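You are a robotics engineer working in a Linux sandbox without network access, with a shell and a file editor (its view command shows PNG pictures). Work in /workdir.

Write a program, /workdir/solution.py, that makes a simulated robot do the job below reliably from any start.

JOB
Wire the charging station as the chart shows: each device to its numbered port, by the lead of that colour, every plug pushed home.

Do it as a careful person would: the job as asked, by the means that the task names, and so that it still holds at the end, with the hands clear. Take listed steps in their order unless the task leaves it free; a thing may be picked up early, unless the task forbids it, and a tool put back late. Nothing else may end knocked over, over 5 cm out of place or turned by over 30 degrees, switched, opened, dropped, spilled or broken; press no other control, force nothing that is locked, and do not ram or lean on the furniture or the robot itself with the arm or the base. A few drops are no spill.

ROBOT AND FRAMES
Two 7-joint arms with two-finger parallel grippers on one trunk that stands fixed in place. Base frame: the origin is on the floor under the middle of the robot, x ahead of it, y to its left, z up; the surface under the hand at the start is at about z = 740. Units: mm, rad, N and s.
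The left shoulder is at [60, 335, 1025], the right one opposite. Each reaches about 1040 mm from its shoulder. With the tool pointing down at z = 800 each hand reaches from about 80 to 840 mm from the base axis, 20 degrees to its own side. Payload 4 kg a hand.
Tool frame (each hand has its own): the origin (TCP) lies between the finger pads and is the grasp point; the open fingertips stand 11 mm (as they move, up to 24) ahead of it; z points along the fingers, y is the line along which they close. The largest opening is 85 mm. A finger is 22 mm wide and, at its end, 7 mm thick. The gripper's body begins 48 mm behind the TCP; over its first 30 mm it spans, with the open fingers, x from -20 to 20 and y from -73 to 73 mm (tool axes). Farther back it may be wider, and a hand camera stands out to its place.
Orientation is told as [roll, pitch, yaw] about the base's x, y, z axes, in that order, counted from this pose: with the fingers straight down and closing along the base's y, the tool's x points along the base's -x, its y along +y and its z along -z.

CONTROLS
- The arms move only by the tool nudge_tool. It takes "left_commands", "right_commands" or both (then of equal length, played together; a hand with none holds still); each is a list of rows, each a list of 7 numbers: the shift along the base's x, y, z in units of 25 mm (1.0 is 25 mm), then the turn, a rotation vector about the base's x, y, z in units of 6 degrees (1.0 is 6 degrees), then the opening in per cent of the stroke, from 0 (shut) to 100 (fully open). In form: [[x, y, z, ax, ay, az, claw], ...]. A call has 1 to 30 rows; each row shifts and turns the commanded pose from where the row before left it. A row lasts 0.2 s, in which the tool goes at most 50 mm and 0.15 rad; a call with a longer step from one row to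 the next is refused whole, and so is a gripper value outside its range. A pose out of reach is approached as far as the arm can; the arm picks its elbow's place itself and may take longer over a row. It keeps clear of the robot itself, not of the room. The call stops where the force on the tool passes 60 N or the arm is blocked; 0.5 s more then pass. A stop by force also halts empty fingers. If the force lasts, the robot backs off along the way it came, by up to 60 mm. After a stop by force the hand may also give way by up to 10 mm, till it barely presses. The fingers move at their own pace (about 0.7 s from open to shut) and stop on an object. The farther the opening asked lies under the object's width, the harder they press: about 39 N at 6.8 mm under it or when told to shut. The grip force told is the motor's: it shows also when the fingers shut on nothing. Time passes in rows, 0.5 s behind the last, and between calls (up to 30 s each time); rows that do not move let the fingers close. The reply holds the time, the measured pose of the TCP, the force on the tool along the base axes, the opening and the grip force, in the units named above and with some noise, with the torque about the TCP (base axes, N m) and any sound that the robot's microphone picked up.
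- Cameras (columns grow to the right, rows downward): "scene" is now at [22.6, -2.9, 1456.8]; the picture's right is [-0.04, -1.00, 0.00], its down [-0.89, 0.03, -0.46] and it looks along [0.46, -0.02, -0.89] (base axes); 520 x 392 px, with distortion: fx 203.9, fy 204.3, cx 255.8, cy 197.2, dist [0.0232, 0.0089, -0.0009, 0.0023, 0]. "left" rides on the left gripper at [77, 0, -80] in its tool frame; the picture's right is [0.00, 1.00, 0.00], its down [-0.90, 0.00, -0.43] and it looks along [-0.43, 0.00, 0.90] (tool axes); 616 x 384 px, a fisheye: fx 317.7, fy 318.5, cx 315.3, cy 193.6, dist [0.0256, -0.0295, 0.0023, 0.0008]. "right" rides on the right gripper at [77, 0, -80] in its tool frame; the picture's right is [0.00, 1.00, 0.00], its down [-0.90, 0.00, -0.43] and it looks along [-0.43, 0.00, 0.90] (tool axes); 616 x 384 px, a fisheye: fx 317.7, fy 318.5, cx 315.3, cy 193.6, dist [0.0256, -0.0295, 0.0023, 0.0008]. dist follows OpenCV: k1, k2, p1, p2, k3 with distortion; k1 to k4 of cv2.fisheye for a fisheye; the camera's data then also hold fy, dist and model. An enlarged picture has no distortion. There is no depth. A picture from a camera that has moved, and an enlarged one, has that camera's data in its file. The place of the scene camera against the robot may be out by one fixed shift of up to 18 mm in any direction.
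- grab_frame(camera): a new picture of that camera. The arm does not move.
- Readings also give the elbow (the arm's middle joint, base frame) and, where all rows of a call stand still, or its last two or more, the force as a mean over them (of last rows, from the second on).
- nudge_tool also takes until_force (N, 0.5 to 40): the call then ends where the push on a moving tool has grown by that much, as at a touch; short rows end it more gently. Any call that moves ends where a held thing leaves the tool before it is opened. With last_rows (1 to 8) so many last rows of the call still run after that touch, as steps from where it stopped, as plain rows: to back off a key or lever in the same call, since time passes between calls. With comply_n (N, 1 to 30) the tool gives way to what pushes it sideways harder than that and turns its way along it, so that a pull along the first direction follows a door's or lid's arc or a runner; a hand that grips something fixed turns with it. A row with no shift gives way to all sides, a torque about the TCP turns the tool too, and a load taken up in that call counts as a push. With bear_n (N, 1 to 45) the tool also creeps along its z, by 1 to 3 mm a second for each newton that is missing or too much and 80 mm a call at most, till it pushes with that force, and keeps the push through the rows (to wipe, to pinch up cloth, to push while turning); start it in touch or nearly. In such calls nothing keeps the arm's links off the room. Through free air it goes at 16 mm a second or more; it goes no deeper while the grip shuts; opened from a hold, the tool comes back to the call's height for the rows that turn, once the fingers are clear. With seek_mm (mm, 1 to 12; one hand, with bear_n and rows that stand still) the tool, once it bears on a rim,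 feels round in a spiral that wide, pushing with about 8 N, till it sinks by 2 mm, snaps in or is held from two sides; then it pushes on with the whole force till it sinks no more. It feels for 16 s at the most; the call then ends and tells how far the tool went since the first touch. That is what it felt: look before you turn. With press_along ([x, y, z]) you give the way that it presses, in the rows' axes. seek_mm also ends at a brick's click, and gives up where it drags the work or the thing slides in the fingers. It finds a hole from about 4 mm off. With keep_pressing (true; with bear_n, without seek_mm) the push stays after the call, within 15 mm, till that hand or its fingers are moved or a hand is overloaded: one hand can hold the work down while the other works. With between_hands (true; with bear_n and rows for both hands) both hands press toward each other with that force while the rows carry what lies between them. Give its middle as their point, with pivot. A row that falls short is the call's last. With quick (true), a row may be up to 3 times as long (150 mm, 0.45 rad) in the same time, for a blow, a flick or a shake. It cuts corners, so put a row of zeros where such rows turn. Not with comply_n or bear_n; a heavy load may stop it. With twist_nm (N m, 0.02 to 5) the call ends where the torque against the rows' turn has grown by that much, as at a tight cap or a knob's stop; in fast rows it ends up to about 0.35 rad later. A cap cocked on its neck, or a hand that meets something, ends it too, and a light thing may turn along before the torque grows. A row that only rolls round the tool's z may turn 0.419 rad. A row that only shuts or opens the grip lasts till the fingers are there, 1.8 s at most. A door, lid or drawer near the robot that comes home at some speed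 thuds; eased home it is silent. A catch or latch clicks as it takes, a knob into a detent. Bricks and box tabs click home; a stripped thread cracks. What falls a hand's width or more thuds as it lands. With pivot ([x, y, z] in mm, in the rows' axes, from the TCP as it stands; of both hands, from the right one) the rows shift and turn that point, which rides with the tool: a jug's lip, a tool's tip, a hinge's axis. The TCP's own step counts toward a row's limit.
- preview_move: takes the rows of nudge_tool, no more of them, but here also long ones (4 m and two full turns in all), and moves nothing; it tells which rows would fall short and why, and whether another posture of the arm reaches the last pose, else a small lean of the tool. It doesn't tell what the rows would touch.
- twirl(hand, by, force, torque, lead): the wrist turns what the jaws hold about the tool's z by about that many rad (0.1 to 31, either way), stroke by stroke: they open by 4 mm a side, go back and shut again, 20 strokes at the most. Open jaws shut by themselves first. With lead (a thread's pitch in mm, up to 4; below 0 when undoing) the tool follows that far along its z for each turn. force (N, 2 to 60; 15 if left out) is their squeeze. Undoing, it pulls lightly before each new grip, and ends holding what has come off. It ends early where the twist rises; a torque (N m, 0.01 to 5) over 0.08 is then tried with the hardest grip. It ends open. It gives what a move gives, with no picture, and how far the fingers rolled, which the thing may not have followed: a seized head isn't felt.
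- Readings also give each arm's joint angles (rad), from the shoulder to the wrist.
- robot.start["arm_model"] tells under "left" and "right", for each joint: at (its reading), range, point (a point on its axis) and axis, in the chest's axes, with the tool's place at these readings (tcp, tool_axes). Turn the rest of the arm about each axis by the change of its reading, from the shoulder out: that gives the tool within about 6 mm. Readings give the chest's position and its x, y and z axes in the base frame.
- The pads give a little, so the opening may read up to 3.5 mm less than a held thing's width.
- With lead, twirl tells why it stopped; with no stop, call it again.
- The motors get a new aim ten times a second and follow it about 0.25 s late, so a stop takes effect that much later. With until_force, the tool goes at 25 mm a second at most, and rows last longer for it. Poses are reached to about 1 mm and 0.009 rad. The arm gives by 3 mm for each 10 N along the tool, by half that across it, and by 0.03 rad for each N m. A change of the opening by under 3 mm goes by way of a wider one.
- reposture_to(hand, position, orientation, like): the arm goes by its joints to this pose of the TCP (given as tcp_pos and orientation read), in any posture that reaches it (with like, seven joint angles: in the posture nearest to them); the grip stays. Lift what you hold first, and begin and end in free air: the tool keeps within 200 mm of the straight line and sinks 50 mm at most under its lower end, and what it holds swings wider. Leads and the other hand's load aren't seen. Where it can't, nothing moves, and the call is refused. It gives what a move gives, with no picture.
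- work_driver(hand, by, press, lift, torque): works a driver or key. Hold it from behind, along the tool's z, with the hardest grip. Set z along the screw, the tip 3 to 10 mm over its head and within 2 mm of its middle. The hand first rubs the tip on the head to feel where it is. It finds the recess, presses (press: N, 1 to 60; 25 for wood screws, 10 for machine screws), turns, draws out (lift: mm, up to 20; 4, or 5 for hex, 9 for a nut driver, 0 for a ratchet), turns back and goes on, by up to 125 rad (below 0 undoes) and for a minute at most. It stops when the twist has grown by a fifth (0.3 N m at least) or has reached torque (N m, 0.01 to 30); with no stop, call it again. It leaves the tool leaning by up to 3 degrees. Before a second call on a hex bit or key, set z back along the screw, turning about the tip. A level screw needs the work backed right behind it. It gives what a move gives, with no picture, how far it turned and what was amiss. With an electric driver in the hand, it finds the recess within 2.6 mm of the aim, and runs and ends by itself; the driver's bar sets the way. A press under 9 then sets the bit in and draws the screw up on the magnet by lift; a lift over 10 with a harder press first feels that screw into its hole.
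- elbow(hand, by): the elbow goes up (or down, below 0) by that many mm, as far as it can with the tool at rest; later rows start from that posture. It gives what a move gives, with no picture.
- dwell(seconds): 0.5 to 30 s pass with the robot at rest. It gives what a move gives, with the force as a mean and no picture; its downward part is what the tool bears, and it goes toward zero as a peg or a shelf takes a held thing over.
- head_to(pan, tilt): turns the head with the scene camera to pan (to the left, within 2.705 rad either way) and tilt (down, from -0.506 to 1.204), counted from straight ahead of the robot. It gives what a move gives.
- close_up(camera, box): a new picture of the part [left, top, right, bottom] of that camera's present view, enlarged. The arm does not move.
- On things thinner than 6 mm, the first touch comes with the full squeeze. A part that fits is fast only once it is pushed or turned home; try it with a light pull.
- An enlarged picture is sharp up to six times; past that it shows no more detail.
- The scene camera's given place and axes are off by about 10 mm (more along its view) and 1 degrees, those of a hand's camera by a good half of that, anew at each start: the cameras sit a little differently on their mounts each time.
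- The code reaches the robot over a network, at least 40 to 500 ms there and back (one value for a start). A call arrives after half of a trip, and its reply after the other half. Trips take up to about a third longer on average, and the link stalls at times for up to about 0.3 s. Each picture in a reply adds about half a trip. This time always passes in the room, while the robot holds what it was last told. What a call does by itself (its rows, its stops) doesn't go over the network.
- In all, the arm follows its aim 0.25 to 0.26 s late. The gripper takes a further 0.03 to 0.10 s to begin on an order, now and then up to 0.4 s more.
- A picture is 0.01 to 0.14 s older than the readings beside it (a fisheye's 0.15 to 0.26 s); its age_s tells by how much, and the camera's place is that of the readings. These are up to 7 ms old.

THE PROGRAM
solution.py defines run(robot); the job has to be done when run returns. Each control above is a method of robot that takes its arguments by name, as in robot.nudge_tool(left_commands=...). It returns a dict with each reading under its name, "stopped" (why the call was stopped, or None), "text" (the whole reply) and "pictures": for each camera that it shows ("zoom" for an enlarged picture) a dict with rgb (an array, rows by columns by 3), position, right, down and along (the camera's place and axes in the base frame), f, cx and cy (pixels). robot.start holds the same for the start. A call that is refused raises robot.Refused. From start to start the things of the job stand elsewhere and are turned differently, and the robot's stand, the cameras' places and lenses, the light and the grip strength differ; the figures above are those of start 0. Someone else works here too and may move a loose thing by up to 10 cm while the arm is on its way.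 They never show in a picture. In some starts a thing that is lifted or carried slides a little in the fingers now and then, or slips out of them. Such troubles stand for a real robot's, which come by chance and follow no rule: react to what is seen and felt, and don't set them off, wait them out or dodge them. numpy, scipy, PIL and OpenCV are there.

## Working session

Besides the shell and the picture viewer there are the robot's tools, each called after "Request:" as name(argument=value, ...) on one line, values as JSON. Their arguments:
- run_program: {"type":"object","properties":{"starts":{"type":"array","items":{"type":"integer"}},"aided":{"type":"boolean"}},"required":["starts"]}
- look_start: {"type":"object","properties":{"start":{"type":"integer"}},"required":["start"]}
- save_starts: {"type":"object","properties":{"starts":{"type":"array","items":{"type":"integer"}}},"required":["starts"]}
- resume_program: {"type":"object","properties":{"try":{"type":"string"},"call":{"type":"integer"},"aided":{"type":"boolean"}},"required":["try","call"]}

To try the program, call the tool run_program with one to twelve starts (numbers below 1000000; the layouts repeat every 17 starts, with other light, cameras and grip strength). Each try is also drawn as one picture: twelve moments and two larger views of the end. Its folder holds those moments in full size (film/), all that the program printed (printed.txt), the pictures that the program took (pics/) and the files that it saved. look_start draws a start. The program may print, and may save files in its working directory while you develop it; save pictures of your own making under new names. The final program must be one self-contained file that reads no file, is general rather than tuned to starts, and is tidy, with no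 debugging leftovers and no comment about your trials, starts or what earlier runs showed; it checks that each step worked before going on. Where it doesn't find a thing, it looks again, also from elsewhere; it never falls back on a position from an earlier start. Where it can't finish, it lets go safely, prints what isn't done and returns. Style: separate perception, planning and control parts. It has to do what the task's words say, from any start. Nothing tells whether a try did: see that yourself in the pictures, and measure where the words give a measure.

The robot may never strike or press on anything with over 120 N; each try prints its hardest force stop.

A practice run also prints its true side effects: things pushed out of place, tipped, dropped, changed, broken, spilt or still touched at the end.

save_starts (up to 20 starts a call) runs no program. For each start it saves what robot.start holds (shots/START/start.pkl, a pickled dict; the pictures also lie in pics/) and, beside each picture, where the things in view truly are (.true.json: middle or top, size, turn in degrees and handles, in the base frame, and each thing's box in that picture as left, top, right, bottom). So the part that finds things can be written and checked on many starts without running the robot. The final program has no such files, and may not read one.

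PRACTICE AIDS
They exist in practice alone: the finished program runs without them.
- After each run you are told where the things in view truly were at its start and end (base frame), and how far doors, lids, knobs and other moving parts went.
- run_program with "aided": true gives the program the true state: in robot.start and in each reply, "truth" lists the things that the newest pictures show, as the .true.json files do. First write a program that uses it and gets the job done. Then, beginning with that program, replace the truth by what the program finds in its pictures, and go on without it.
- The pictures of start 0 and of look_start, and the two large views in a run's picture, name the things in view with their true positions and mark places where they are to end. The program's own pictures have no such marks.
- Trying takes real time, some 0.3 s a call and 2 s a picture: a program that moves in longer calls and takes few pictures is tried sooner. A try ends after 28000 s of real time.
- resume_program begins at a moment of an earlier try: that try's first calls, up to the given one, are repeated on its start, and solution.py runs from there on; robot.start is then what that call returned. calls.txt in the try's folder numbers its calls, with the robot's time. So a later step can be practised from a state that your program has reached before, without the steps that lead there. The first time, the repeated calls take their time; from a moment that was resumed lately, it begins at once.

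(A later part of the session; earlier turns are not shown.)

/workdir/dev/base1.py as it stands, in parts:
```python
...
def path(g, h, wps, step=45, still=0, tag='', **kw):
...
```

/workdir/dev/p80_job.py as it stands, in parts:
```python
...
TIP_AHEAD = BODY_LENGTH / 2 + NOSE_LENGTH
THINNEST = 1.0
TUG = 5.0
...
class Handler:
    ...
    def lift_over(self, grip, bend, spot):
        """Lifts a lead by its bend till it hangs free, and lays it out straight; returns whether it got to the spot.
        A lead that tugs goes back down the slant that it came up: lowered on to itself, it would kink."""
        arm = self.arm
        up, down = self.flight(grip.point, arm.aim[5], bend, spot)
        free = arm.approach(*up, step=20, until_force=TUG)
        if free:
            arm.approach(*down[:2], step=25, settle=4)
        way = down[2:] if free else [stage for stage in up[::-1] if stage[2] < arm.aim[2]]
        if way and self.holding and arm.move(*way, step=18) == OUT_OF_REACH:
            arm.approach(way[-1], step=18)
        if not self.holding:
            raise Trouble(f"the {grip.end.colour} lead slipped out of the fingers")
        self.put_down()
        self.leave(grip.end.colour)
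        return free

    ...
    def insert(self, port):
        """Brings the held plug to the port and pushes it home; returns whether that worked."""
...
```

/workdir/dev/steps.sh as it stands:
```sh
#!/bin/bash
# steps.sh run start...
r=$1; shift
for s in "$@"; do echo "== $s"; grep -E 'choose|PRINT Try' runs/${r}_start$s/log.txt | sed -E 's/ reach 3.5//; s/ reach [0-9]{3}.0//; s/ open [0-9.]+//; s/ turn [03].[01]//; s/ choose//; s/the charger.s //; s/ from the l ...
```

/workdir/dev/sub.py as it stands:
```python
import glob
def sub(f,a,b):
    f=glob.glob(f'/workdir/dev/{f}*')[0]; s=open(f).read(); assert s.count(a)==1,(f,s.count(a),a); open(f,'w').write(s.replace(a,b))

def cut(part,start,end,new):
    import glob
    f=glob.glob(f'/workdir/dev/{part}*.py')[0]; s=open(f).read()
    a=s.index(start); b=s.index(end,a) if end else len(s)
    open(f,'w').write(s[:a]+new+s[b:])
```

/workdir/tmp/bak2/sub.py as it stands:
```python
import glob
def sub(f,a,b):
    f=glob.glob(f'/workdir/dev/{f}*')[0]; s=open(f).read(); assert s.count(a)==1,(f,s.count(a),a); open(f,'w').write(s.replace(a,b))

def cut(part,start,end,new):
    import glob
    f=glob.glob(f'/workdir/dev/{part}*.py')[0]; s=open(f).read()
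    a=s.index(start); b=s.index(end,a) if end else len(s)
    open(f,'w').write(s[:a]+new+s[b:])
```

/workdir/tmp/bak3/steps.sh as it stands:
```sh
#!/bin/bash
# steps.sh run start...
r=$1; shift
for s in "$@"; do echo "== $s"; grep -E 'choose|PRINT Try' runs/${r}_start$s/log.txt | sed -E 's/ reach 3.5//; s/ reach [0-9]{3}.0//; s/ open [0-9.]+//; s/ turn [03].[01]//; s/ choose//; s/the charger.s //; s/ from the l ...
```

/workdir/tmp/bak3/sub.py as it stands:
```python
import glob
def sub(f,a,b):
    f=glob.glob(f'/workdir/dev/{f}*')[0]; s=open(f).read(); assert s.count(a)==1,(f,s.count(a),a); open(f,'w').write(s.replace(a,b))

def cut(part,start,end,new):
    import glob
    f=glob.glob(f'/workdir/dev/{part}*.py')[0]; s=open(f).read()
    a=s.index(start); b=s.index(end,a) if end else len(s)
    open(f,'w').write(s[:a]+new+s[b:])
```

Request:
run_program(starts=[110,127,8,104,105,108,109,113,117,118,119,144], aided=true)

```text
start 110: the program ran to its end; ended at 718 s after 410 calls; force stops 0; side effects: none; picture: runs/030_start110/film.png
truly, at the start (base frame, mm): red lead middle [431.0, 30.0, 742.0]; red plug middle [510.0, 120.0, 744.0], turned -55.0 degrees; red plug middle [542.0, 75.0, 744.0], turned -55.0 degrees; blue lead middle [351.0, -201.0, 742.0]; blue plug middle [469.0, -182.0, 744.0], turned -94.0 degrees; blue plug middle [465.0, -238.0, 744.0], turned -94.0 degrees; yellow lead middle [378.0, 241.0, 742.0]; yellow plug middle [497.0, 227.0, 744.0], turned -110.0 degrees; yellow plug middle [478.0, 175.0, 744.0], turned -110.0 degrees; green lead middle [424.0, -116.0, 742.0]; green plug middle [541.0, -89.0, 744.0], turned -91.0 degrees; green plug middle [540.0, -145.0, 744.0], turned -91.0 degrees; loan phone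 middle [662.0, 225.0, 768.0], turned -90.0 degrees; power bank middle [640.0, 125.0, 768.0], turned -90.0 degrees; pocket router middle [639.0, -245.0, 768.0], turned -90.0 degrees; travel speaker middle [633.0, -145.0, 775.0], turned -90.0 degrees
truly, at the end (base frame, mm): red lead middle [474.0, 116.0, 754.0]; red plug middle [578.0, 226.0, 768.0], turned -90.0 degrees; red plug middle [578.0, 8.0, 768.0], turned -90.0 degrees; blue lead middle [463.0, 79.0, 754.0]; blue plug middle [578.0, 125.0, 768.0], turned -90.0 degrees; blue plug middle [578.0, 44.0, 768.0], turned -90.0 degrees; yellow lead middle [463.0, -101.0, 754.0]; yellow plug middle [578.0, -63.0, 768.0], turned -90.0 degrees; yellow plug middle [578.0, -144.0, 768.0], turned -90.0 degrees; green lead middle [474.0, -136.0, 753.0]; green plug middle [578.0, -28.0, 768.0], turned -90.0 degrees; green plug middle [578.0, -244.0, 768.0], turned -90.0 degrees; switch module middle [346.0, 551.0, 752.0], turned -93.0 degrees; switch module middle [346.0, 604.0, 752.0], turned -86.0 degrees; scrap tray middle [385.0, -480.0, 755.0], turned -90.0 degrees; switch module middle [346.0, 657.0, 752.0], turned -92.0 degrees
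All eight plugs are home.

start 127: the program ran to its end; ended at 786 s after 409 calls; force stops 0; side effects: none; picture: runs/030_start127/film.png
truly, at the start (base frame, mm): red lead middle [431.0, 30.0, 742.0]; red plug middle [510.0, 120.0, 744.0], turned -55.0 degrees; red plug middle [542.0, 75.0, 744.0], turned -55.0 degrees; blue lead middle [351.0, -201.0, 742.0]; blue plug middle [469.0, -182.0, 744.0], turned -94.0 degrees; blue plug middle [465.0, -238.0, 744.0], turned -94.0 degrees; yellow lead middle [378.0, 240.0, 742.0]; yellow plug middle [497.0, 227.0, 744.0], turned -110.0 degrees; yellow plug middle [478.0, 174.0, 744.0], turned -110.0 degrees; green lead middle [424.0, -116.0, 742.0]; green plug middle [541.0, -89.0, 744.0], turned -91.0 degrees; green plug middle [540.0, -145.0, 744.0], turned -91.0 degrees; power bank middle [640.0, 125.0, 768.0], turned -90.0 degrees; travel speaker middle [633.0, -145.0, 775.0], turned -90.0 degrees; pocket router middle [639.0, -245.0, 768.0], turned -90.0 degrees; loan phone middle [662.0, 225.0, 768.0], turned -90.0 degrees
truly, at the end (base frame, mm): red lead middle [474.0, 116.0, 754.0]; red plug middle [578.0, 225.0, 768.0], turned -90.0 degrees; red plug middle [578.0, 8.0, 768.0], turned -90.0 degrees; blue lead middle [463.0, 80.0, 755.0]; blue plug middle [578.0, 125.0, 768.0], turned -90.0 degrees; blue plug middle [578.0, 44.0, 768.0], turned -90.0 degrees; yellow lead middle [463.0, -101.0, 754.0]; yellow plug middle [578.0, -64.0, 768.0], turned -90.0 degrees; yellow plug middle [578.0, -145.0, 768.0], turned -90.0 degrees; green lead middle [474.0, -136.0, 754.0]; green plug middle [578.0, -28.0, 768.0], turned -90.0 degrees; green plug middle [578.0, -245.0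, 768.0], turned -90.0 degrees; switch module middle [346.0, 551.0, 752.0], turned -93.0 degrees; switch module middle [346.0, 604.0, 752.0], turned -86.0 degrees; scrap tray middle [385.0, -480.0, 755.0], turned -90.0 degrees; earpiece speaker middle [400.0, -610.0, 749.0], turned -90.0 degrees
All eight plugs are home.

start 8: the program ran to its end; ended at 768 s after 412 calls; force stops 0; side effects: none; picture: runs/030_start8/film.png
truly, at the start (base frame, mm): red lead middle [431.0, 30.0, 742.0]; red plug middle [510.0, 120.0, 744.0], turned -55.0 degrees; red plug middle [542.0, 75.0, 744.0], turned -55.0 degrees; blue lead middle [351.0, -201.0, 742.0]; blue plug middle [469.0, -182.0, 744.0], turned -94.0 degrees; blue plug middle [465.0, -238.0, 744.0], turned -94.0 degrees; yellow lead middle [378.0, 240.0, 742.0]; yellow plug middle [497.0, 227.0, 744.0], turned -110.0 degrees; yellow plug middle [478.0, 174.0, 744.0], turned -110.0 degrees; green lead middle [424.0, -116.0, 742.0]; green plug middle [541.0, -89.0, 744.0], turned -91.0 degrees; green plug middle [540.0, -145.0, 744.0], turned -91.0 degrees; power bank middle [640.0, 125.0, 768.0], turned -90.0 degrees; loan phone middle [662.0, 225.0, 768.0], turned -90.0 degrees; cover frame middle [510.0, 410.0, 747.0], turned -87.0 degrees; travel speaker middle [633.0, -145.0, 775.0], turned -90.0 degrees
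truly, at the end (base frame, mm): red lead middle [474.0, 116.0, 754.0]; red plug middle [578.0, 225.0, 768.0], turned -90.0 degrees; red plug middle [578.0, 8.0, 768.0], turned -90.0 degrees; blue lead middle [463.0, 80.0, 755.0]; blue plug middle [578.0, 125.0, 768.0], turned -90.0 degrees; blue plug middle [578.0, 44.0, 768.0], turned -90.0 degrees; yellow lead middle [463.0, -100.0, 755.0]; yellow plug middle [578.0, -64.0, 768.0], turned -90.0 degrees; yellow plug middle [578.0, -145.0, 768.0], turned -90.0 degrees; green lead middle [474.0, -136.0, 754.0]; green plug middle [578.0, -28.0, 768.0], turned -90.0 degrees; green plug middle [578.0, -246.0, 768.0], turned -90.0 degrees; switch module middle [346.0, 551.0, 752.0], turned -93.0 degrees; switch module middle [346.0, 604.0, 752.0], turned -86.0 degrees; scrap tray middle [385.0, -480.0, 755.0], turned -90.0 degrees; earpiece speaker middle [400.0, -610.0, 749.0], turned -90.0 degrees
All eight plugs are home.

start 104: the program ran to its end; ended at 771 s after 407 calls; force stops 0; side effects: none; picture: runs/030_start104/film.png
truly, at the start (base frame, mm): red lead middle [431.0, 156.0, 742.0]; red plug middle [548.0, 184.0, 744.0], turned -90.0 degrees; red plug middle [547.0, 128.0, 744.0], turned -90.0 degrees; blue lead middle [371.0, -118.0, 742.0]; blue plug middle [489.0, -95.0, 744.0], turned -92.0 degrees; blue plug middle [487.0, -151.0, 744.0], turned -92.0 degrees; yellow lead middle [451.0, 256.0, 742.0]; yellow plug middle [564.0, 295.0, 744.0], turned -84.0 degrees; yellow plug middle [570.0, 240.0, 744.0], turned -84.0 degrees; green lead middle [467.0, -16.0, 742.0]; green plug middle [575.0, 37.0, 744.0], turned -77.0 degrees; green plug middle [587.0, -17.0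, 744.0], turned -77.0 degrees; cover frame middle [430.0, 460.0, 747.0], turned -92.0 degrees; cover frame middle [560.0, 460.0, 747.0], turned -87.0 degrees; travel speaker middle [683.0, -95.0, 775.0], turned -90.0 degrees; loan phone middle [712.0, 275.0, 768.0], turned -90.0 degrees
truly, at the end (base frame, mm): red lead middle [523.0, 166.0, 753.0]; red plug middle [628.0, 275.0, 768.0], turned -90.0 degrees; red plug middle [628.0, 58.0, 768.0], turned -90.0 degrees; blue lead middle [513.0, 129.0, 754.0]; blue plug middle [628.0, 175.0, 768.0], turned -90.0 degrees; blue plug middle [628.0, 94.0, 768.0], turned -90.0 degrees; yellow lead middle [513.0, -50.0, 755.0]; yellow plug middle [628.0, -13.0, 768.0], turned -90.0 degrees; yellow plug middle [628.0, -94.0, 768.0], turned -90.0 degrees; green lead middle [524.0, -86.0, 754.0]; green plug middle [628.0, 22.0, 768.0], turned -90.0 degrees; green plug middle [628.0, -194.0, 768.0], turned -90.0 degrees; switch module middle [396.0, 601.0, 752.0], turned -93.0 degrees; earpiece speaker middle [450.0, -560.0, 749.0], turned -90.0 degrees; switch module middle [396.0, 654.0, 752.0], turned -86.0 degrees; cover frame middle [430.0, 460.0, 747.0], turned -92.0 degrees
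All eight plugs are home.

start 105: the program ran to its end; ended at 772 s after 434 calls; force stops 0; side effects: none; picture: runs/030_start105/film.png
truly, at the start (base frame, mm): red lead middle [360.0, -22.0, 742.0]; red plug middle [477.0, 4.0, 744.0], turned -91.0 degrees; red plug middle [476.0, -52.0, 744.0], turned -91.0 degrees; blue lead middle [323.0, -348.0, 742.0]; blue plug middle [419.0, -276.0, 744.0], turned -67.0 degrees; blue plug middle [441.0, -328.0, 744.0], turned -67.0 degrees; yellow lead middle [375.0, 75.0, 742.0]; yellow plug middle [479.0, 134.0, 744.0], turned -74.0 degrees; yellow plug middle [495.0, 80.0, 744.0], turned -74.0 degrees; green lead middle [352.0, -191.0, 742.0]; green plug middle [445.0, -115.0, 744.0], turned -64.0 degrees; green plug middle [469.0, -165.0, 744.0], turned -64.0 degrees; loan phone middle [612.0, 125.0, 768.0], turned -90.0 degrees; power bank middle [590.0, 25.0, 768.0], turned -90.0 degrees; pocket router middle [589.0, -345.0, 768.0], turned -90.0 degrees; travel speaker middle [583.0, -245.0, 775.0], turned -90.0 degrees
truly, at the end (base frame, mm): red lead middle [423.0, 16.0, 754.0]; red plug middle [528.0, 125.0, 768.0], turned -90.0 degrees; red plug middle [528.0, -92.0, 768.0], turned -90.0 degrees; blue lead middle [413.0, -22.0, 755.0]; blue plug middle [528.0, 25.0, 768.0], turned -90.0 degrees; blue plug middle [528.0, -56.0, 768.0], turned -90.0 degrees; yellow lead middle [413.0, -202.0, 755.0]; yellow plug middle [528.0, -164.0, 768.0], turned -90.0 degrees; yellow plug middle [528.0, -244.0, 768.0], turned -90.0 degrees; green lead middle [424.0, -236.0, 754.0]; green plug middle [528.0, -128.0, 768.0], turned -90.0 degrees; green plug middle [528.0, -345.0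, 768.0], turned -90.0 degrees; switch module middle [296.0, 557.0, 752.0], turned -92.0 degrees; switch module middle [296.0, 504.0, 752.0], turned -86.0 degrees; scrap tray middle [335.0, -580.0, 755.0], turned -90.0 degrees; switch module middle [296.0, 610.0, 752.0], turned -85.0 degrees
All eight plugs are home.

start 108: the program ran to its end; ended at 732 s after 411 calls; force stops 0; side effects: none; picture: runs/030_start108/film.png
truly, at the start (base frame, mm): red lead middle [286.0, 31.0, 742.0]; red plug middle [390.0, 91.0, 744.0], turned -74.0 degrees; red plug middle [406.0, 37.0, 744.0], turned -74.0 degrees; blue lead middle [332.0, -299.0, 742.0]; blue plug middle [413.0, -211.0, 744.0], turned -56.0 degrees; blue plug middle [444.0, -257.0, 744.0], turned -56.0 degrees; yellow lead middle [327.0, 147.0, 742.0]; yellow plug middle [425.0, 216.0, 744.0], turned -68.0 degrees; yellow plug middle [446.0, 164.0, 744.0], turned -68.0 degrees; green lead middle [319.0, -172.0, 742.0]; green plug middle [424.0, -114.0, 744.0], turned -75.0 degrees; green plug middle [439.0, -168.0, 744.0], turned -75.0 degrees; pocket router middle [539.0, -245.0, 768.0], turned -90.0 degrees; travel speaker middle [533.0, -145.0, 775.0], turned -90.0 degrees; loan phone middle [562.0, 225.0, 768.0], turned -90.0 degrees; power bank middle [540.0, 125.0, 768.0], turned -90.0 degrees
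truly, at the end (base frame, mm): red lead middle [374.0, 117.0, 754.0]; red plug middle [478.0, 226.0, 768.0], turned -90.0 degrees; red plug middle [478.0, 8.0, 768.0], turned -90.0 degrees; blue lead middle [363.0, 80.0, 755.0]; blue plug middle [478.0, 126.0, 768.0], turned -90.0 degrees; blue plug middle [478.0, 44.0, 768.0], turned -90.0 degrees; yellow lead middle [363.0, -101.0, 754.0]; yellow plug middle [478.0, -63.0, 768.0], turned -90.0 degrees; yellow plug middle [478.0, -144.0, 768.0], turned -90.0 degrees; green lead middle [374.0, -136.0, 753.0]; green plug middle [478.0, -28.0, 768.0], turned -90.0 degrees; green plug middle [478.0, -245.0, 768.0], turned -90.0 degrees; wide rocker middle [332.0, 518.0, 744.0], turned -93.0 degrees; wide rocker middle [332.0, 582.0, 744.0], turned -94.0 degrees; switch module middle [246.0, 551.0, 752.0], turned -93.0 degrees; scrap tray middle [285.0, -480.0, 755.0], turned -90.0 degrees
All eight plugs are home.

start 109: the program ran to its end; ended at 695 s after 462 calls; force stops 0; side effects: none; picture: runs/030_start109/film.png
truly, at the start (base frame, mm): red lead middle [310.0, 56.0, 742.0]; red plug middle [427.0, 86.0, 744.0], turned -89.0 degrees; red plug middle [428.0, 30.0, 744.0], turned -89.0 degrees; blue lead middle [258.0, -240.0, 742.0]; blue plug middle [347.0, -160.0, 744.0], turned -62.0 degrees; blue plug middle [374.0, -209.0, 744.0], turned -62.0 degrees; yellow lead middle [293.0, 259.0, 742.0]; yellow plug middle [411.0, 235.0, 744.0], turned -115.0 degrees; yellow plug middle [388.0, 184.0, 744.0], turned -115.0 degrees; green lead middle [311.0, -58.0, 742.0]; green plug middle [427.0, -86.0, 744.0], turned -117.0 degrees; green plug middle [402.0, -136.0, 744.0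], turned -117.0 degrees; power bank middle [540.0, 125.0, 768.0], turned -90.0 degrees; travel speaker middle [533.0, -145.0, 775.0], turned -90.0 degrees; loan phone middle [562.0, 225.0, 768.0], turned -90.0 degrees; pocket router middle [539.0, -245.0, 768.0], turned -90.0 degrees
truly, at the end (base frame, mm): red lead middle [374.0, 116.0, 754.0]; red plug middle [478.0, 225.0, 768.0], turned -90.0 degrees; red plug middle [478.0, 8.0, 768.0], turned -90.0 degrees; blue lead middle [363.0, 82.0, 755.0]; blue plug middle [478.0, 125.0, 768.0], turned -90.0 degrees; blue plug middle [478.0, 44.0, 768.0], turned -90.0 degrees; yellow lead middle [363.0, -100.0, 755.0]; yellow plug middle [478.0, -64.0, 768.0], turned -90.0 degrees; yellow plug middle [478.0, -145.0, 768.0], turned -90.0 degrees; green lead middle [374.0, -136.0, 754.0]; green plug middle [478.0, -28.0, 768.0], turned -90.0 degrees; green plug middle [478.0, -245.0, 768.0], turned -90.0 degrees; wide rocker middle [332.0, 518.0, 744.0], turned -93.0 degrees; scrap tray middle [285.0, -480.0, 755.0], turned -90.0 degrees; wide rocker middle [332.0, 582.0, 744.0], turned -94.0 degrees; switch module middle [246.0, 551.0, 752.0], turned -93.0 degrees
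All eight plugs are home.

start 113: the program ran to its end; ended at 808 s after 425 calls; force stops 0; side effects: none; picture: runs/030_start113/film.png
truly, at the start (base frame, mm): red lead middle [372.0, 58.0, 742.0]; red plug middle [486.0, 95.0, 744.0], turned -86.0 degrees; red plug middle [491.0, 39.0, 744.0], turned -86.0 degrees; blue lead middle [380.0, -170.0, 742.0]; blue plug middle [495.0, -135.0, 744.0], turned -87.0 degrees; blue plug middle [498.0, -191.0, 744.0], turned -87.0 degrees; yellow lead middle [375.0, 290.0, 742.0]; yellow plug middle [487.0, 246.0, 744.0], turned -125.0 degrees; yellow plug middle [455.0, 200.0, 744.0], turned -125.0 degrees; green lead middle [416.0, -54.0, 742.0]; green plug middle [531.0, -24.0, 744.0], turned -89.0 degrees; green plug middle [532.0, -80.0, 744.0], turned -89.0 degrees; travel speaker middle [633.0, -95.0, 775.0], turned -90.0 degrees; pocket router middle [639.0, -195.0, 768.0], turned -90.0 degrees; loan phone middle [662.0, 275.0, 768.0], turned -90.0 degrees; cover frame middle [510.0, 460.0, 747.0], turned -87.0 degrees
truly, at the end (base frame, mm): red lead middle [474.0, 166.0, 753.0]; red plug middle [578.0, 274.0, 768.0], turned -90.0 degrees; red plug middle [578.0, 58.0, 768.0], turned -90.0 degrees; blue lead middle [463.0, 130.0, 754.0]; blue plug middle [578.0, 174.0, 768.0], turned -90.0 degrees; blue plug middle [578.0, 94.0, 768.0], turned -90.0 degrees; yellow lead middle [463.0, -50.0, 755.0]; yellow plug middle [578.0, -14.0, 768.0], turned -90.0 degrees; yellow plug middle [578.0, -94.0, 768.0], turned -90.0 degrees; green lead middle [474.0, -86.0, 753.0]; green plug middle [578.0, 22.0, 768.0], turned -90.0 degrees; green plug middle [578.0, -194.0, 768.0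], turned -90.0 degrees; switch module middle [346.0, 601.0, 752.0], turned -93.0 degrees; earpiece speaker middle [400.0, -560.0, 749.0], turned -90.0 degrees; cover frame middle [380.0, 460.0, 747.0], turned -92.0 degrees; switch module middle [346.0, 654.0, 752.0], turned -86.0 degrees
All eight plugs are home.

start 117: the program ran to its end; ended at 726 s after 405 calls; force stops 0; side effects: none; picture: runs/030_start117/film.png
truly, at the start (base frame, mm): red lead middle [358.0, 170.0, 742.0]; red plug middle [478.0, 168.0, 744.0], turned -105.0 degrees; red plug middle [464.0, 114.0, 744.0], turned -105.0 degrees; blue lead middle [362.0, -131.0, 742.0]; blue plug middle [478.0, -161.0, 744.0], turned -118.0 degrees; blue plug middle [452.0, -210.0, 744.0], turned -118.0 degrees; yellow lead middle [374.0, 272.0, 742.0]; yellow plug middle [493.0, 267.0, 744.0], turned -106.0 degrees; yellow plug middle [478.0, 213.0, 744.0], turned -106.0 degrees; green lead middle [330.0, 67.0, 742.0]; green plug middle [449.0, 51.0, 744.0], turned -111.0 degrees; green plug middle [429.0, -2.0, 744.0], turned -111.0 degrees; pocket router middle [589.0, -195.0, 768.0], turned -90.0 degrees; travel speaker middle [583.0, -95.0, 775.0], turned -90.0 degrees; power bank middle [590.0, 175.0, 768.0], turned -90.0 degrees; loan phone middle [612.0, 275.0, 768.0], turned -90.0 degrees
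truly, at the end (base frame, mm): red lead middle [424.0, 167.0, 754.0]; red plug middle [528.0, 275.0, 768.0], turned -90.0 degrees; red plug middle [528.0, 58.0, 768.0], turned -90.0 degrees; blue lead middle [413.0, 132.0, 755.0]; blue plug middle [528.0, 175.0, 768.0], turned -90.0 degrees; blue plug middle [528.0, 94.0, 768.0], turned -90.0 degrees; yellow lead middle [413.0, -51.0, 755.0]; yellow plug middle [528.0, -14.0, 768.0], turned -91.0 degrees; yellow plug middle [528.0, -95.0, 768.0], turned -90.0 degrees; green lead middle [424.0, -86.0, 754.0]; green plug middle [528.0, 22.0, 768.0], turned -90.0 degrees; green plug middle [528.0, -194.0, 768.0], turned -90.0 degrees; earpiece speaker middle [350.0, -560.0, 749.0], turned -90.0 degrees; switch module middle [296.0, 601.0, 752.0], turned -93.0 degrees; wide rocker middle [382.0, 568.0, 744.0], turned -93.0 degrees; cover frame middle [330.0, 460.0, 747.0], turned -92.0 degrees
All eight plugs are home.

start 118: the program ran to its end; ended at 891 s after 449 calls; force stops 0; side effects: none; picture: runs/030_start118/film.png
truly, at the start (base frame, mm): red lead middle [425.0, -32.0, 742.0]; red plug middle [500.0, 62.0, 744.0], turned -52.0 degrees; red plug middle [534.0, 18.0, 744.0], turned -52.0 degrees; blue lead middle [338.0, -169.0, 743.0]; blue plug middle [434.0, -93.0, 744.0], turned -65.0 degrees; blue plug middle [454.0, -147.0, 744.0], turned -64.0 degrees; yellow lead middle [415.0, 204.0, 742.0]; yellow plug middle [520.0, 262.0, 744.0], turned -75.0 degrees; yellow plug middle [535.0, 208.0, 744.0], turned -75.0 degrees; green lead middle [415.0, -161.0, 742.0]; green plug middle [510.0, -87.0, 744.0], turned -66.0 degrees; green plug middle [533.0, -139.0, 744.0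], turned -66.0 degrees; power bank middle [640.0, 125.0, 768.0], turned -90.0 degrees; loan phone middle [662.0, 225.0, 768.0], turned -90.0 degrees; travel speaker middle [633.0, -145.0, 775.0], turned -90.0 degrees; pocket router middle [639.0, -245.0, 768.0], turned -90.0 degrees
truly, at the end (base frame, mm): red lead middle [473.0, 116.0, 754.0]; red plug middle [578.0, 224.0, 768.0], turned -90.0 degrees; red plug middle [578.0, 8.0, 768.0], turned -90.0 degrees; blue lead middle [463.0, 80.0, 755.0]; blue plug middle [578.0, 124.0, 768.0], turned -90.0 degrees; blue plug middle [578.0, 44.0, 768.0], turned -90.0 degrees; yellow lead middle [463.0, -101.0, 754.0]; yellow plug middle [578.0, -63.0, 768.0], turned -90.0 degrees; yellow plug middle [578.0, -144.0, 768.0], turned -90.0 degrees; green lead middle [474.0, -135.0, 753.0]; green plug middle [578.0, -27.0, 768.0], turned -90.0 degrees; green plug middle [578.0, -244.0, 768.0], turned -90.0 degrees; switch module middle [346.0, 551.0, 752.0], turned -93.0 degrees; switch module middle [346.0, 604.0, 752.0], turned -86.0 degrees; scrap tray middle [385.0, -480.0, 755.0], turned -90.0 degrees; earpiece speaker middle [400.0, -610.0, 749.0], turned -90.0 degrees
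All eight plugs are home.

start 119: the program ran to its end; ended at 923 s after 483 calls; force stops 0; side effects: none; picture: runs/030_start119/film.png
truly, at the start (base frame, mm): red lead middle [265.0, -112.0, 745.0]; red plug middle [348.0, -22.0, 744.0], turned -57.0 degrees; red plug middle [380.0, -76.0, 745.0], turned -58.0 degrees; blue lead middle [308.0, -244.0, 742.0]; blue plug middle [427.0, -261.0, 744.0], turned -112.0 degrees; blue plug middle [406.0, -313.0, 744.0], turned -112.0 degrees; yellow lead middle [325.0, 72.0, 742.0]; yellow plug middle [445.0, 73.0, 744.0], turned -103.0 degrees; yellow plug middle [433.0, 18.0, 744.0], turned -103.0 degrees; green lead middle [298.0, -110.0, 742.0]; green plug middle [417.0, -126.0, 744.0], turned -112.0 degrees; green plug middle [395.0, -179.0, 744.0], turned -109.0 degrees; loan phone middle [562.0, 175.0, 768.0], turned -90.0 degrees; power bank middle [540.0, 75.0, 768.0], turned -90.0 degrees; pocket router middle [539.0, -295.0, 768.0], turned -90.0 degrees; travel speaker middle [533.0, -195.0, 775.0], turned -90.0 degrees
truly, at the end (base frame, mm): red lead middle [373.0, 66.0, 753.0]; red plug middle [478.0, 174.0, 768.0], turned -90.0 degrees; red plug middle [478.0, -42.0, 768.0], turned -90.0 degrees; blue lead middle [363.0, 30.0, 755.0]; blue plug middle [478.0, 74.0, 768.0], turned -90.0 degrees; blue plug middle [478.0, -6.0, 768.0], turned -90.0 degrees; yellow lead middle [363.0, -150.0, 755.0]; yellow plug middle [478.0, -114.0, 768.0], turned -90.0 degrees; yellow plug middle [478.0, -196.0, 768.0], turned -90.0 degrees; green lead middle [374.0, -186.0, 754.0]; green plug middle [478.0, -78.0, 768.0], turned -90.0 degrees; green plug middle [478.0, -296.0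, 768.0], turned -90.0 degrees; scrap tray middle [285.0, -530.0, 755.0], turned -90.0 degrees; wide rocker middle [332.0, 532.0, 744.0], turned -94.0 degrees; switch module middle [246.0, 554.0, 752.0], turned -86.0 degrees; switch module middle [246.0, 501.0, 752.0], turned -93.0 degrees
All eight plugs are home.

start 144: the program ran to its end; ended at 708 s after 410 calls; force stops 0; side effects: none; picture: runs/030_start144/film.png
truly, at the start (base frame, mm): red lead middle [431.0, 30.0, 742.0]; red plug middle [510.0, 120.0, 744.0], turned -55.0 degrees; red plug middle [542.0, 75.0, 744.0], turned -55.0 degrees; blue lead middle [351.0, -201.0, 742.0]; blue plug middle [469.0, -182.0, 744.0], turned -94.0 degrees; blue plug middle [465.0, -238.0, 744.0], turned -94.0 degrees; yellow lead middle [378.0, 240.0, 742.0]; yellow plug middle [497.0, 227.0, 744.0], turned -110.0 degrees; yellow plug middle [478.0, 174.0, 744.0], turned -110.0 degrees; green lead middle [424.0, -116.0, 742.0]; green plug middle [541.0, -89.0, 744.0], turned -91.0 degrees; green plug middle [540.0, -145.0, 744.0], turned -91.0 degrees; loan phone middle [662.0, 225.0, 768.0], turned -90.0 degrees; power bank middle [640.0, 125.0, 768.0], turned -90.0 degrees; travel speaker middle [633.0, -145.0, 775.0], turned -90.0 degrees; cover frame middle [510.0, 410.0, 747.0], turned -87.0 degrees
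truly, at the end (base frame, mm): red lead middle [474.0, 116.0, 754.0]; red plug middle [578.0, 225.0, 768.0], turned -90.0 degrees; red plug middle [578.0, 8.0, 768.0], turned -90.0 degrees; blue lead middle [463.0, 79.0, 755.0]; blue plug middle [578.0, 125.0, 768.0], turned -90.0 degrees; blue plug middle [578.0, 44.0, 768.0], turned -90.0 degrees; yellow lead middle [463.0, -100.0, 755.0]; yellow plug middle [578.0, -64.0, 768.0], turned -90.0 degrees; yellow plug middle [578.0, -145.0, 768.0], turned -90.0 degrees; green lead middle [474.0, -136.0, 754.0]; green plug middle [578.0, -28.0, 768.0], turned -90.0 degrees; green plug middle [578.0, -244.0, 768.0], turned -90.0 degrees; switch module middle [346.0, 551.0, 752.0], turned -93.0 degrees; switch module middle [346.0, 604.0, 752.0], turned -86.0 degrees; scrap tray middle [385.0, -480.0, 755.0], turned -90.0 degrees; earpiece speaker middle [400.0, -610.0, 749.0], turned -90.0 degrees
All eight plugs are home.
```

```bash
cd /workdir; cat > tmp/e2.py <<'E'
import sys; sys.path.insert(0,'/workdir/dev')
from sub import *
sub('p80','THINNEST = 1.0','THINNEST = 0.5')
sub('p80','if way and self.holding and arm.move','if way and arm.move')
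E
python3 tmp/e2.py; cat runs/0{24,29,30}_*/log.txt | grep 'PRINT Try' | sed -E 's/^ *[0-9.]+ PRINT Trying again: //; s/(red|blue|green|yellow)/C/; s/row [0-9]+/row N/; s/(left|right)/H/g' | sort | uniq -c | sort -rn; echo; cat runs/0*/log.txt | grep -o 'stopped in row.*' | sed -E 's/row [0-9]+/row N/; s/(left|right) hand/H/g' | cut -c1-110 | sort | uniq -c | sort -rn | head; dev/steps.sh 030 110 127 118 119 113
```

```text
      8 the fingers did not close on the C lead alone.
      3 the H arm did not arrive: out of reach.
      3 the C cable is not where it was seen.
      1 there is no room for the fingers at the C lead.
      1 the H arm did not arrive: stopped in row N (H hand): the force on the tool changed by as much as was asked; the commanded pose now lies on the row's line, as far along as the tool got.

   1905 stopped in row N (H): FORCE
    529 stopped in row N (H): FORCE heard: snap
     17 stopped in row N (H): the force on the tool changed by as much as was asked; the commanded pose now lies on th
      1 stopped in row N (H): the held thing left the tool; the commanded pose is now the measured one.
      1 stopped in row N (H): the held thing left the tool
      1 stopped in row N (H): FORCE heard: pop
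== 110
62 L red [-50 83] -> port 2;112 L red [-83 129] -> device 1;163 R green [-52 -78] -> port 3;211 R green [ -51 -133] -> device 4;259 L yellow [-295 278] -> ([-296, -76], 0.15) LIFT;315 R yellow [-108 -5] -> port 4;362 R yellow [ -64 -114] -> device 3;408 L blue [-327 -180] -> ([-279, 60], 0.3) LIFT;469 L blue [-78 83] -> port 1;513 L blue [-108 180] -> device 2 CROWDED;

== 127
79 L red [-49 83] -> port 2;136 L red [-82 129] -> device 1;190 R green [-52 -79] -> port 3;244 R green [ -50 -133] -> device 4;296 L yellow [-295 275] -> ([-296, -76], 0.15) LIFT;356 R yellow [-113 1] -> port 4;406 R yellow [ -69 -122] -> device 3;453 L blue [-326 -180] -> ([-279, 59], 0.3) LIFT;515 L blue [-79 82] -> port 1;562 L blue [-95 166] -> device 2;

== 118
77 L red [-58 25] -> port 2;131 L red [-76 90] -> device 1;187 L blue [-332 -191] -> ([-279, 60], 0.3) LIFT;251 L blue [-79 69] -> port 1;302 L yellow [-259 188] -> ([-287, -44], -0.15) LIFT;362 L blue [-106 179] -> device 2 CROWDED;411 R green [-250 -189] -> ([-296, -92], -0.15) LIFT;469 R green [-115 -166] -> device 4;518 R green [-88 -82] -> port 3;569 R yellow [-294 -29] -> ([-279, -60], -0.3) LIFT;624 R yellow [-83 -81] -> port 4;672 R yellow [ -92 -162] -> device 3;

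== 119
72 L red [-301 -94] -> ([-287, 196], 0.15) LIFT;137 R green [-75 -64] -> port 3;193 R green [ -88 -125] -> device 4;246 L red [-98 261] -> device 1;297 L red [-52 165] -> port 2;352 L yellow [-250 148] -> ([-247, 11], -0.6) LIFT;413 L blue [-261 -149] -> ([-287, 91], 0.15) LIFT;476 R blue [-90 73] -> port 1;525 L blue [-97 184] -> device 2;541 !the fingers did not close on the blue lead alone.;549 L blue [-95 184] -> device 2;597 L yellow [-251 12] -> ([-287, -91], -0.15) LIFT;655 R yellow [-90 -89] -> port 4;700 R yellow [ -94 -179] -> device 3;

== 113
77 L green [-61 -63] -> port 3;128 R green [ -56 -120] -> device 4;182 L red [-102 -1] -> port 2;236 L red [-59 86] -> device 1;288 L red [-66 164] -> device 1;338 R blue [-296 -210] -> ([-296, 75], -0.15) LIFT;398 L blue [-109 3] -> port 1;447 L blue [-70 125] -> device 2;494 L yellow [-283 301] -> ([-271, -28], -0.45) LIFT;549 R yellow [-79 -77] -> port 4;596 R yellow [-112 -161] -> device 3;
```

```bash
cd /workdir; grep -l 'held thing left' runs/0*/log.txt; grep -h -B4 -A2 'held thing left' runs/0*/log.txt | cut -c1-200; grep -B3 'cable is not where' runs/0{24,29,30}_*/log.txt | cut -c1-200; sed -n '/^ 23[0-9]\./,/^ 29[0-9]\./p' runs/030_start113/log.txt | cut -c1-170
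```

```text
runs/022_start46/log.txt
 616.5    #353 l [449.6, 127.1, 774.1] [-0.004, -0.009, -0.482] F [-0.6, 0.8, 0.5] w 14.2 3 
 618.4    #354 l [450.7, 127.2, 767.9] [-0.004, -0.011, -0.482] F [0.0, 0.2, 1.3] w 14.2 3 stopped in row 7 (left hand): FORCE
 619.2    #355 l [448.7, 127.1, 768.1] [0.002, 0.002, -0.482] F [1.2, -0.1, 1.1] w 14.2  
 620.5    #356 l [448.6, 127.2, 768.1] [0.002, 0.002, -0.482] F [0.1, 0.2, 0.3] w 3.7  
 621.7    #357 l [457.5, 122.9, 770.1] [0.0, 0.002, -0.482] F [-1.2, -0.4, -0.6] w 4.7 5.0 stopped in row 1 (left hand): the held thing left the tool
 621.7 PRINT Trying again: the left arm did not arrive: stopped in row 1 (left hand): the held thing left the tool; the commanded pose is now the measured one.
 622.5    #358 l [454.7, 123.1, 770.7] [0.0, 0.002, -0.48] F [-0.3, 0.9, 0.3] w 4.7 10.0 
 624.0    #359 l [454.5, 123.2, 767.6] [0.0, 0.002, -0.48] F [0.3, 0.3, 0.5] w 4.7 3 stopped in row 5 (left hand): FORCE
runs/029_start110/log.txt- 555.5 take_survey #306 R..RGYYG b[-135    9]7 b[-135  157]52
runs/029_start110/log.txt- 555.5 choose left blue [-281   85] reach 195.0 open 14.0 -> ([-279, 60], 0.3) LIFT turn 3.1
runs/029_start110/log.txt- 561.7    #308 l [280.9, 115.0, 860.1] [0.002, 0.003, 2.12] F [0.7, 0.3, -0.2] w 13.6  
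runs/029_start110/log.txt: 561.7 PRINT Trying again: the blue cable is not where it was seen.
--
runs/029_start110/log.txt- 568.2 take_survey #314 R..RGYYG b[-135    9]7 b[-135  157]52
runs/029_start110/log.txt- 568.2 choose left blue [-275   75] reach 183.0 open 14.0 -> ([-271, 27], 0.45) LIFT turn 3.1
runs/029_start110/log.txt- 573.6    #316 l [289.6, 108.3, 863.4] [0.002, 0.002, 2.152] F [-0.2, 0.0, 0.4] w 13.4  
runs/029_start110/log.txt: 573.6 PRINT Trying again: the blue cable is not where it was seen.
--
runs/029_start110/log.txt- 671.6    preview left hand would fall short: row 12 (row 12: joint 6, 7 at its end (1 is at the shoulder); short by 15.0 mm and
runs/029_start110/log.txt- 671.6 choose left blue [-235   52] reach 219.0 open 14.0 -> ([-296, 107], -0.3) LIFT turn 0.0
runs/029_start110/log.txt- 680.4    #366 l [318.2, 13.1, 858.5] [-0.002, -0.002, -2.416] F [-0.4, -0.2, 0.2] w 14.0  
runs/029_start110/log.txt: 680.4 PRINT Trying again: the blue cable is not where it was seen.
 230.6    #131 l [574.8, 58.9, 810.8] [-0.012, 0.004, -0.004] F [0.0, -0.3, -0.3] w 46.3  
 231.7    #132 l [574.8, 60.0, 860.7] [-0.005, -0.012, -0.003] F [-0.1, 0.3, 0.0] w 46.3  
 236.2    #133 l [321.5, 540.9, 991.2] [-0.007, -0.007, 0.604] F [0.3, -0.4, 0.0] w 46.3  
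 236.2 take_survey #135 ...RG..G r[-56  87]15 y[-134  160]-32 y[-102  205]-32 b[ -90 -229]3 b[ -94 -173]3
 236.2 choose left red [-59  86] reach 3.5 open 24.0 -> device 1 from the left turn 0.0
 246.8    #137 l [577.0, 137.5, 860.2] [-0.004, -0.008, 0.27] F [0.3, -0.1, -0.3] w 24.3  
 246.8 check_grip [-0.44 -1.12  0.  ] 0.00 open 24.0
 249.7    #139 l [530.9, 124.3, 803.6] [-0.004, -0.01, 0.27] F [-0.1, -0.3, 0.0] w 24.3  
 251.6    #140 l [530.8, 125.7, 774.8] [-0.004, -0.008, 0.27] F [0.2, 0.3, 0.0] w 24.3 3 
 254.2    #141 l [530.8, 125.4, 764.0] [-0.002, -0.008, 0.27] F [0.7, 0.4, 0.7] w 24.3 3 stopped in row 9 (left hand): FORCE
 255.1    #142 l [530.7, 124.0, 765.5] [-0.002, -0.002, 0.279] F [0.3, 0.0, -0.4] w 24.3  
 256.9    #143 l [530.5, 124.1, 765.4] [0.0, -0.002, 0.279] F [0.3, 0.3, -0.3] w 12.2  
 267.4    #144 l [544.2, 273.0, 789.0] [0.0, -0.005, 0.007] F [0.3, -0.5, -0.8] w 12.2 5.0 
 269.1    #145 l [556.1, 272.9, 789.1] [0.0, -0.005, 0.007] F [-0.2, 0.0, -0.4] w 12.2  
 269.1 measure_hold [ 7.69 -1.38 21.3  -0.39]
 269.1 line_up False
 277.1    #148 l [521.0, 205.1, 773.0] [-0.007, 0.0, 0.403] F [0.3, 0.4, 0.7] w 12.2 5.0 
 279.4    #149 l [521.4, 205.0, 765.1] [-0.007, 0.0, 0.405] F [-0.1, 0.1, 1.8] w 12.2 3 stopped in row 8 (left hand): FORCE
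 280.9    #150 l [521.4, 205.2, 765.1] [0.0, -0.003, 0.405] F [0.3, 0.2, -0.5] w 24.4  
 282.7    #151 l [520.8, 205.0, 786.8] [0.0, -0.005, 0.405] F [0.2, -0.6, 0.0] w 24.4 3 
 284.4    #152 l [520.9, 204.9, 787.0] [0.0, -0.003, 0.405] F [-0.2, 0.1, -0.5] w 46.5  
 285.9    #153 l [520.5, 205.0, 860.4] [0.0, -0.005, 0.405] F [0.1, 1.3, 0.2] w 46.5  
 288.9    #154 l [318.0, 540.4, 991.4] [-0.005, -0.005, 0.602] F [-0.6, -0.4, 0.1] w 46.5  
 288.9 take_survey #156 ...RG..G r[-63 166]28 y[-134  160]-32 y[-102  205]-32 b[ -90 -229]3 b[ -94 -173]3
 288.9 choose left red [-66 164] reach 3.5 open 24.0 -> device 1 from the left turn 0.0
 298.5    #158 l [563.9, 227.2, 859.4] [0.005, -0.004, 0.501] F [-0.7, -0.3, 0.1] w 24.6  
```

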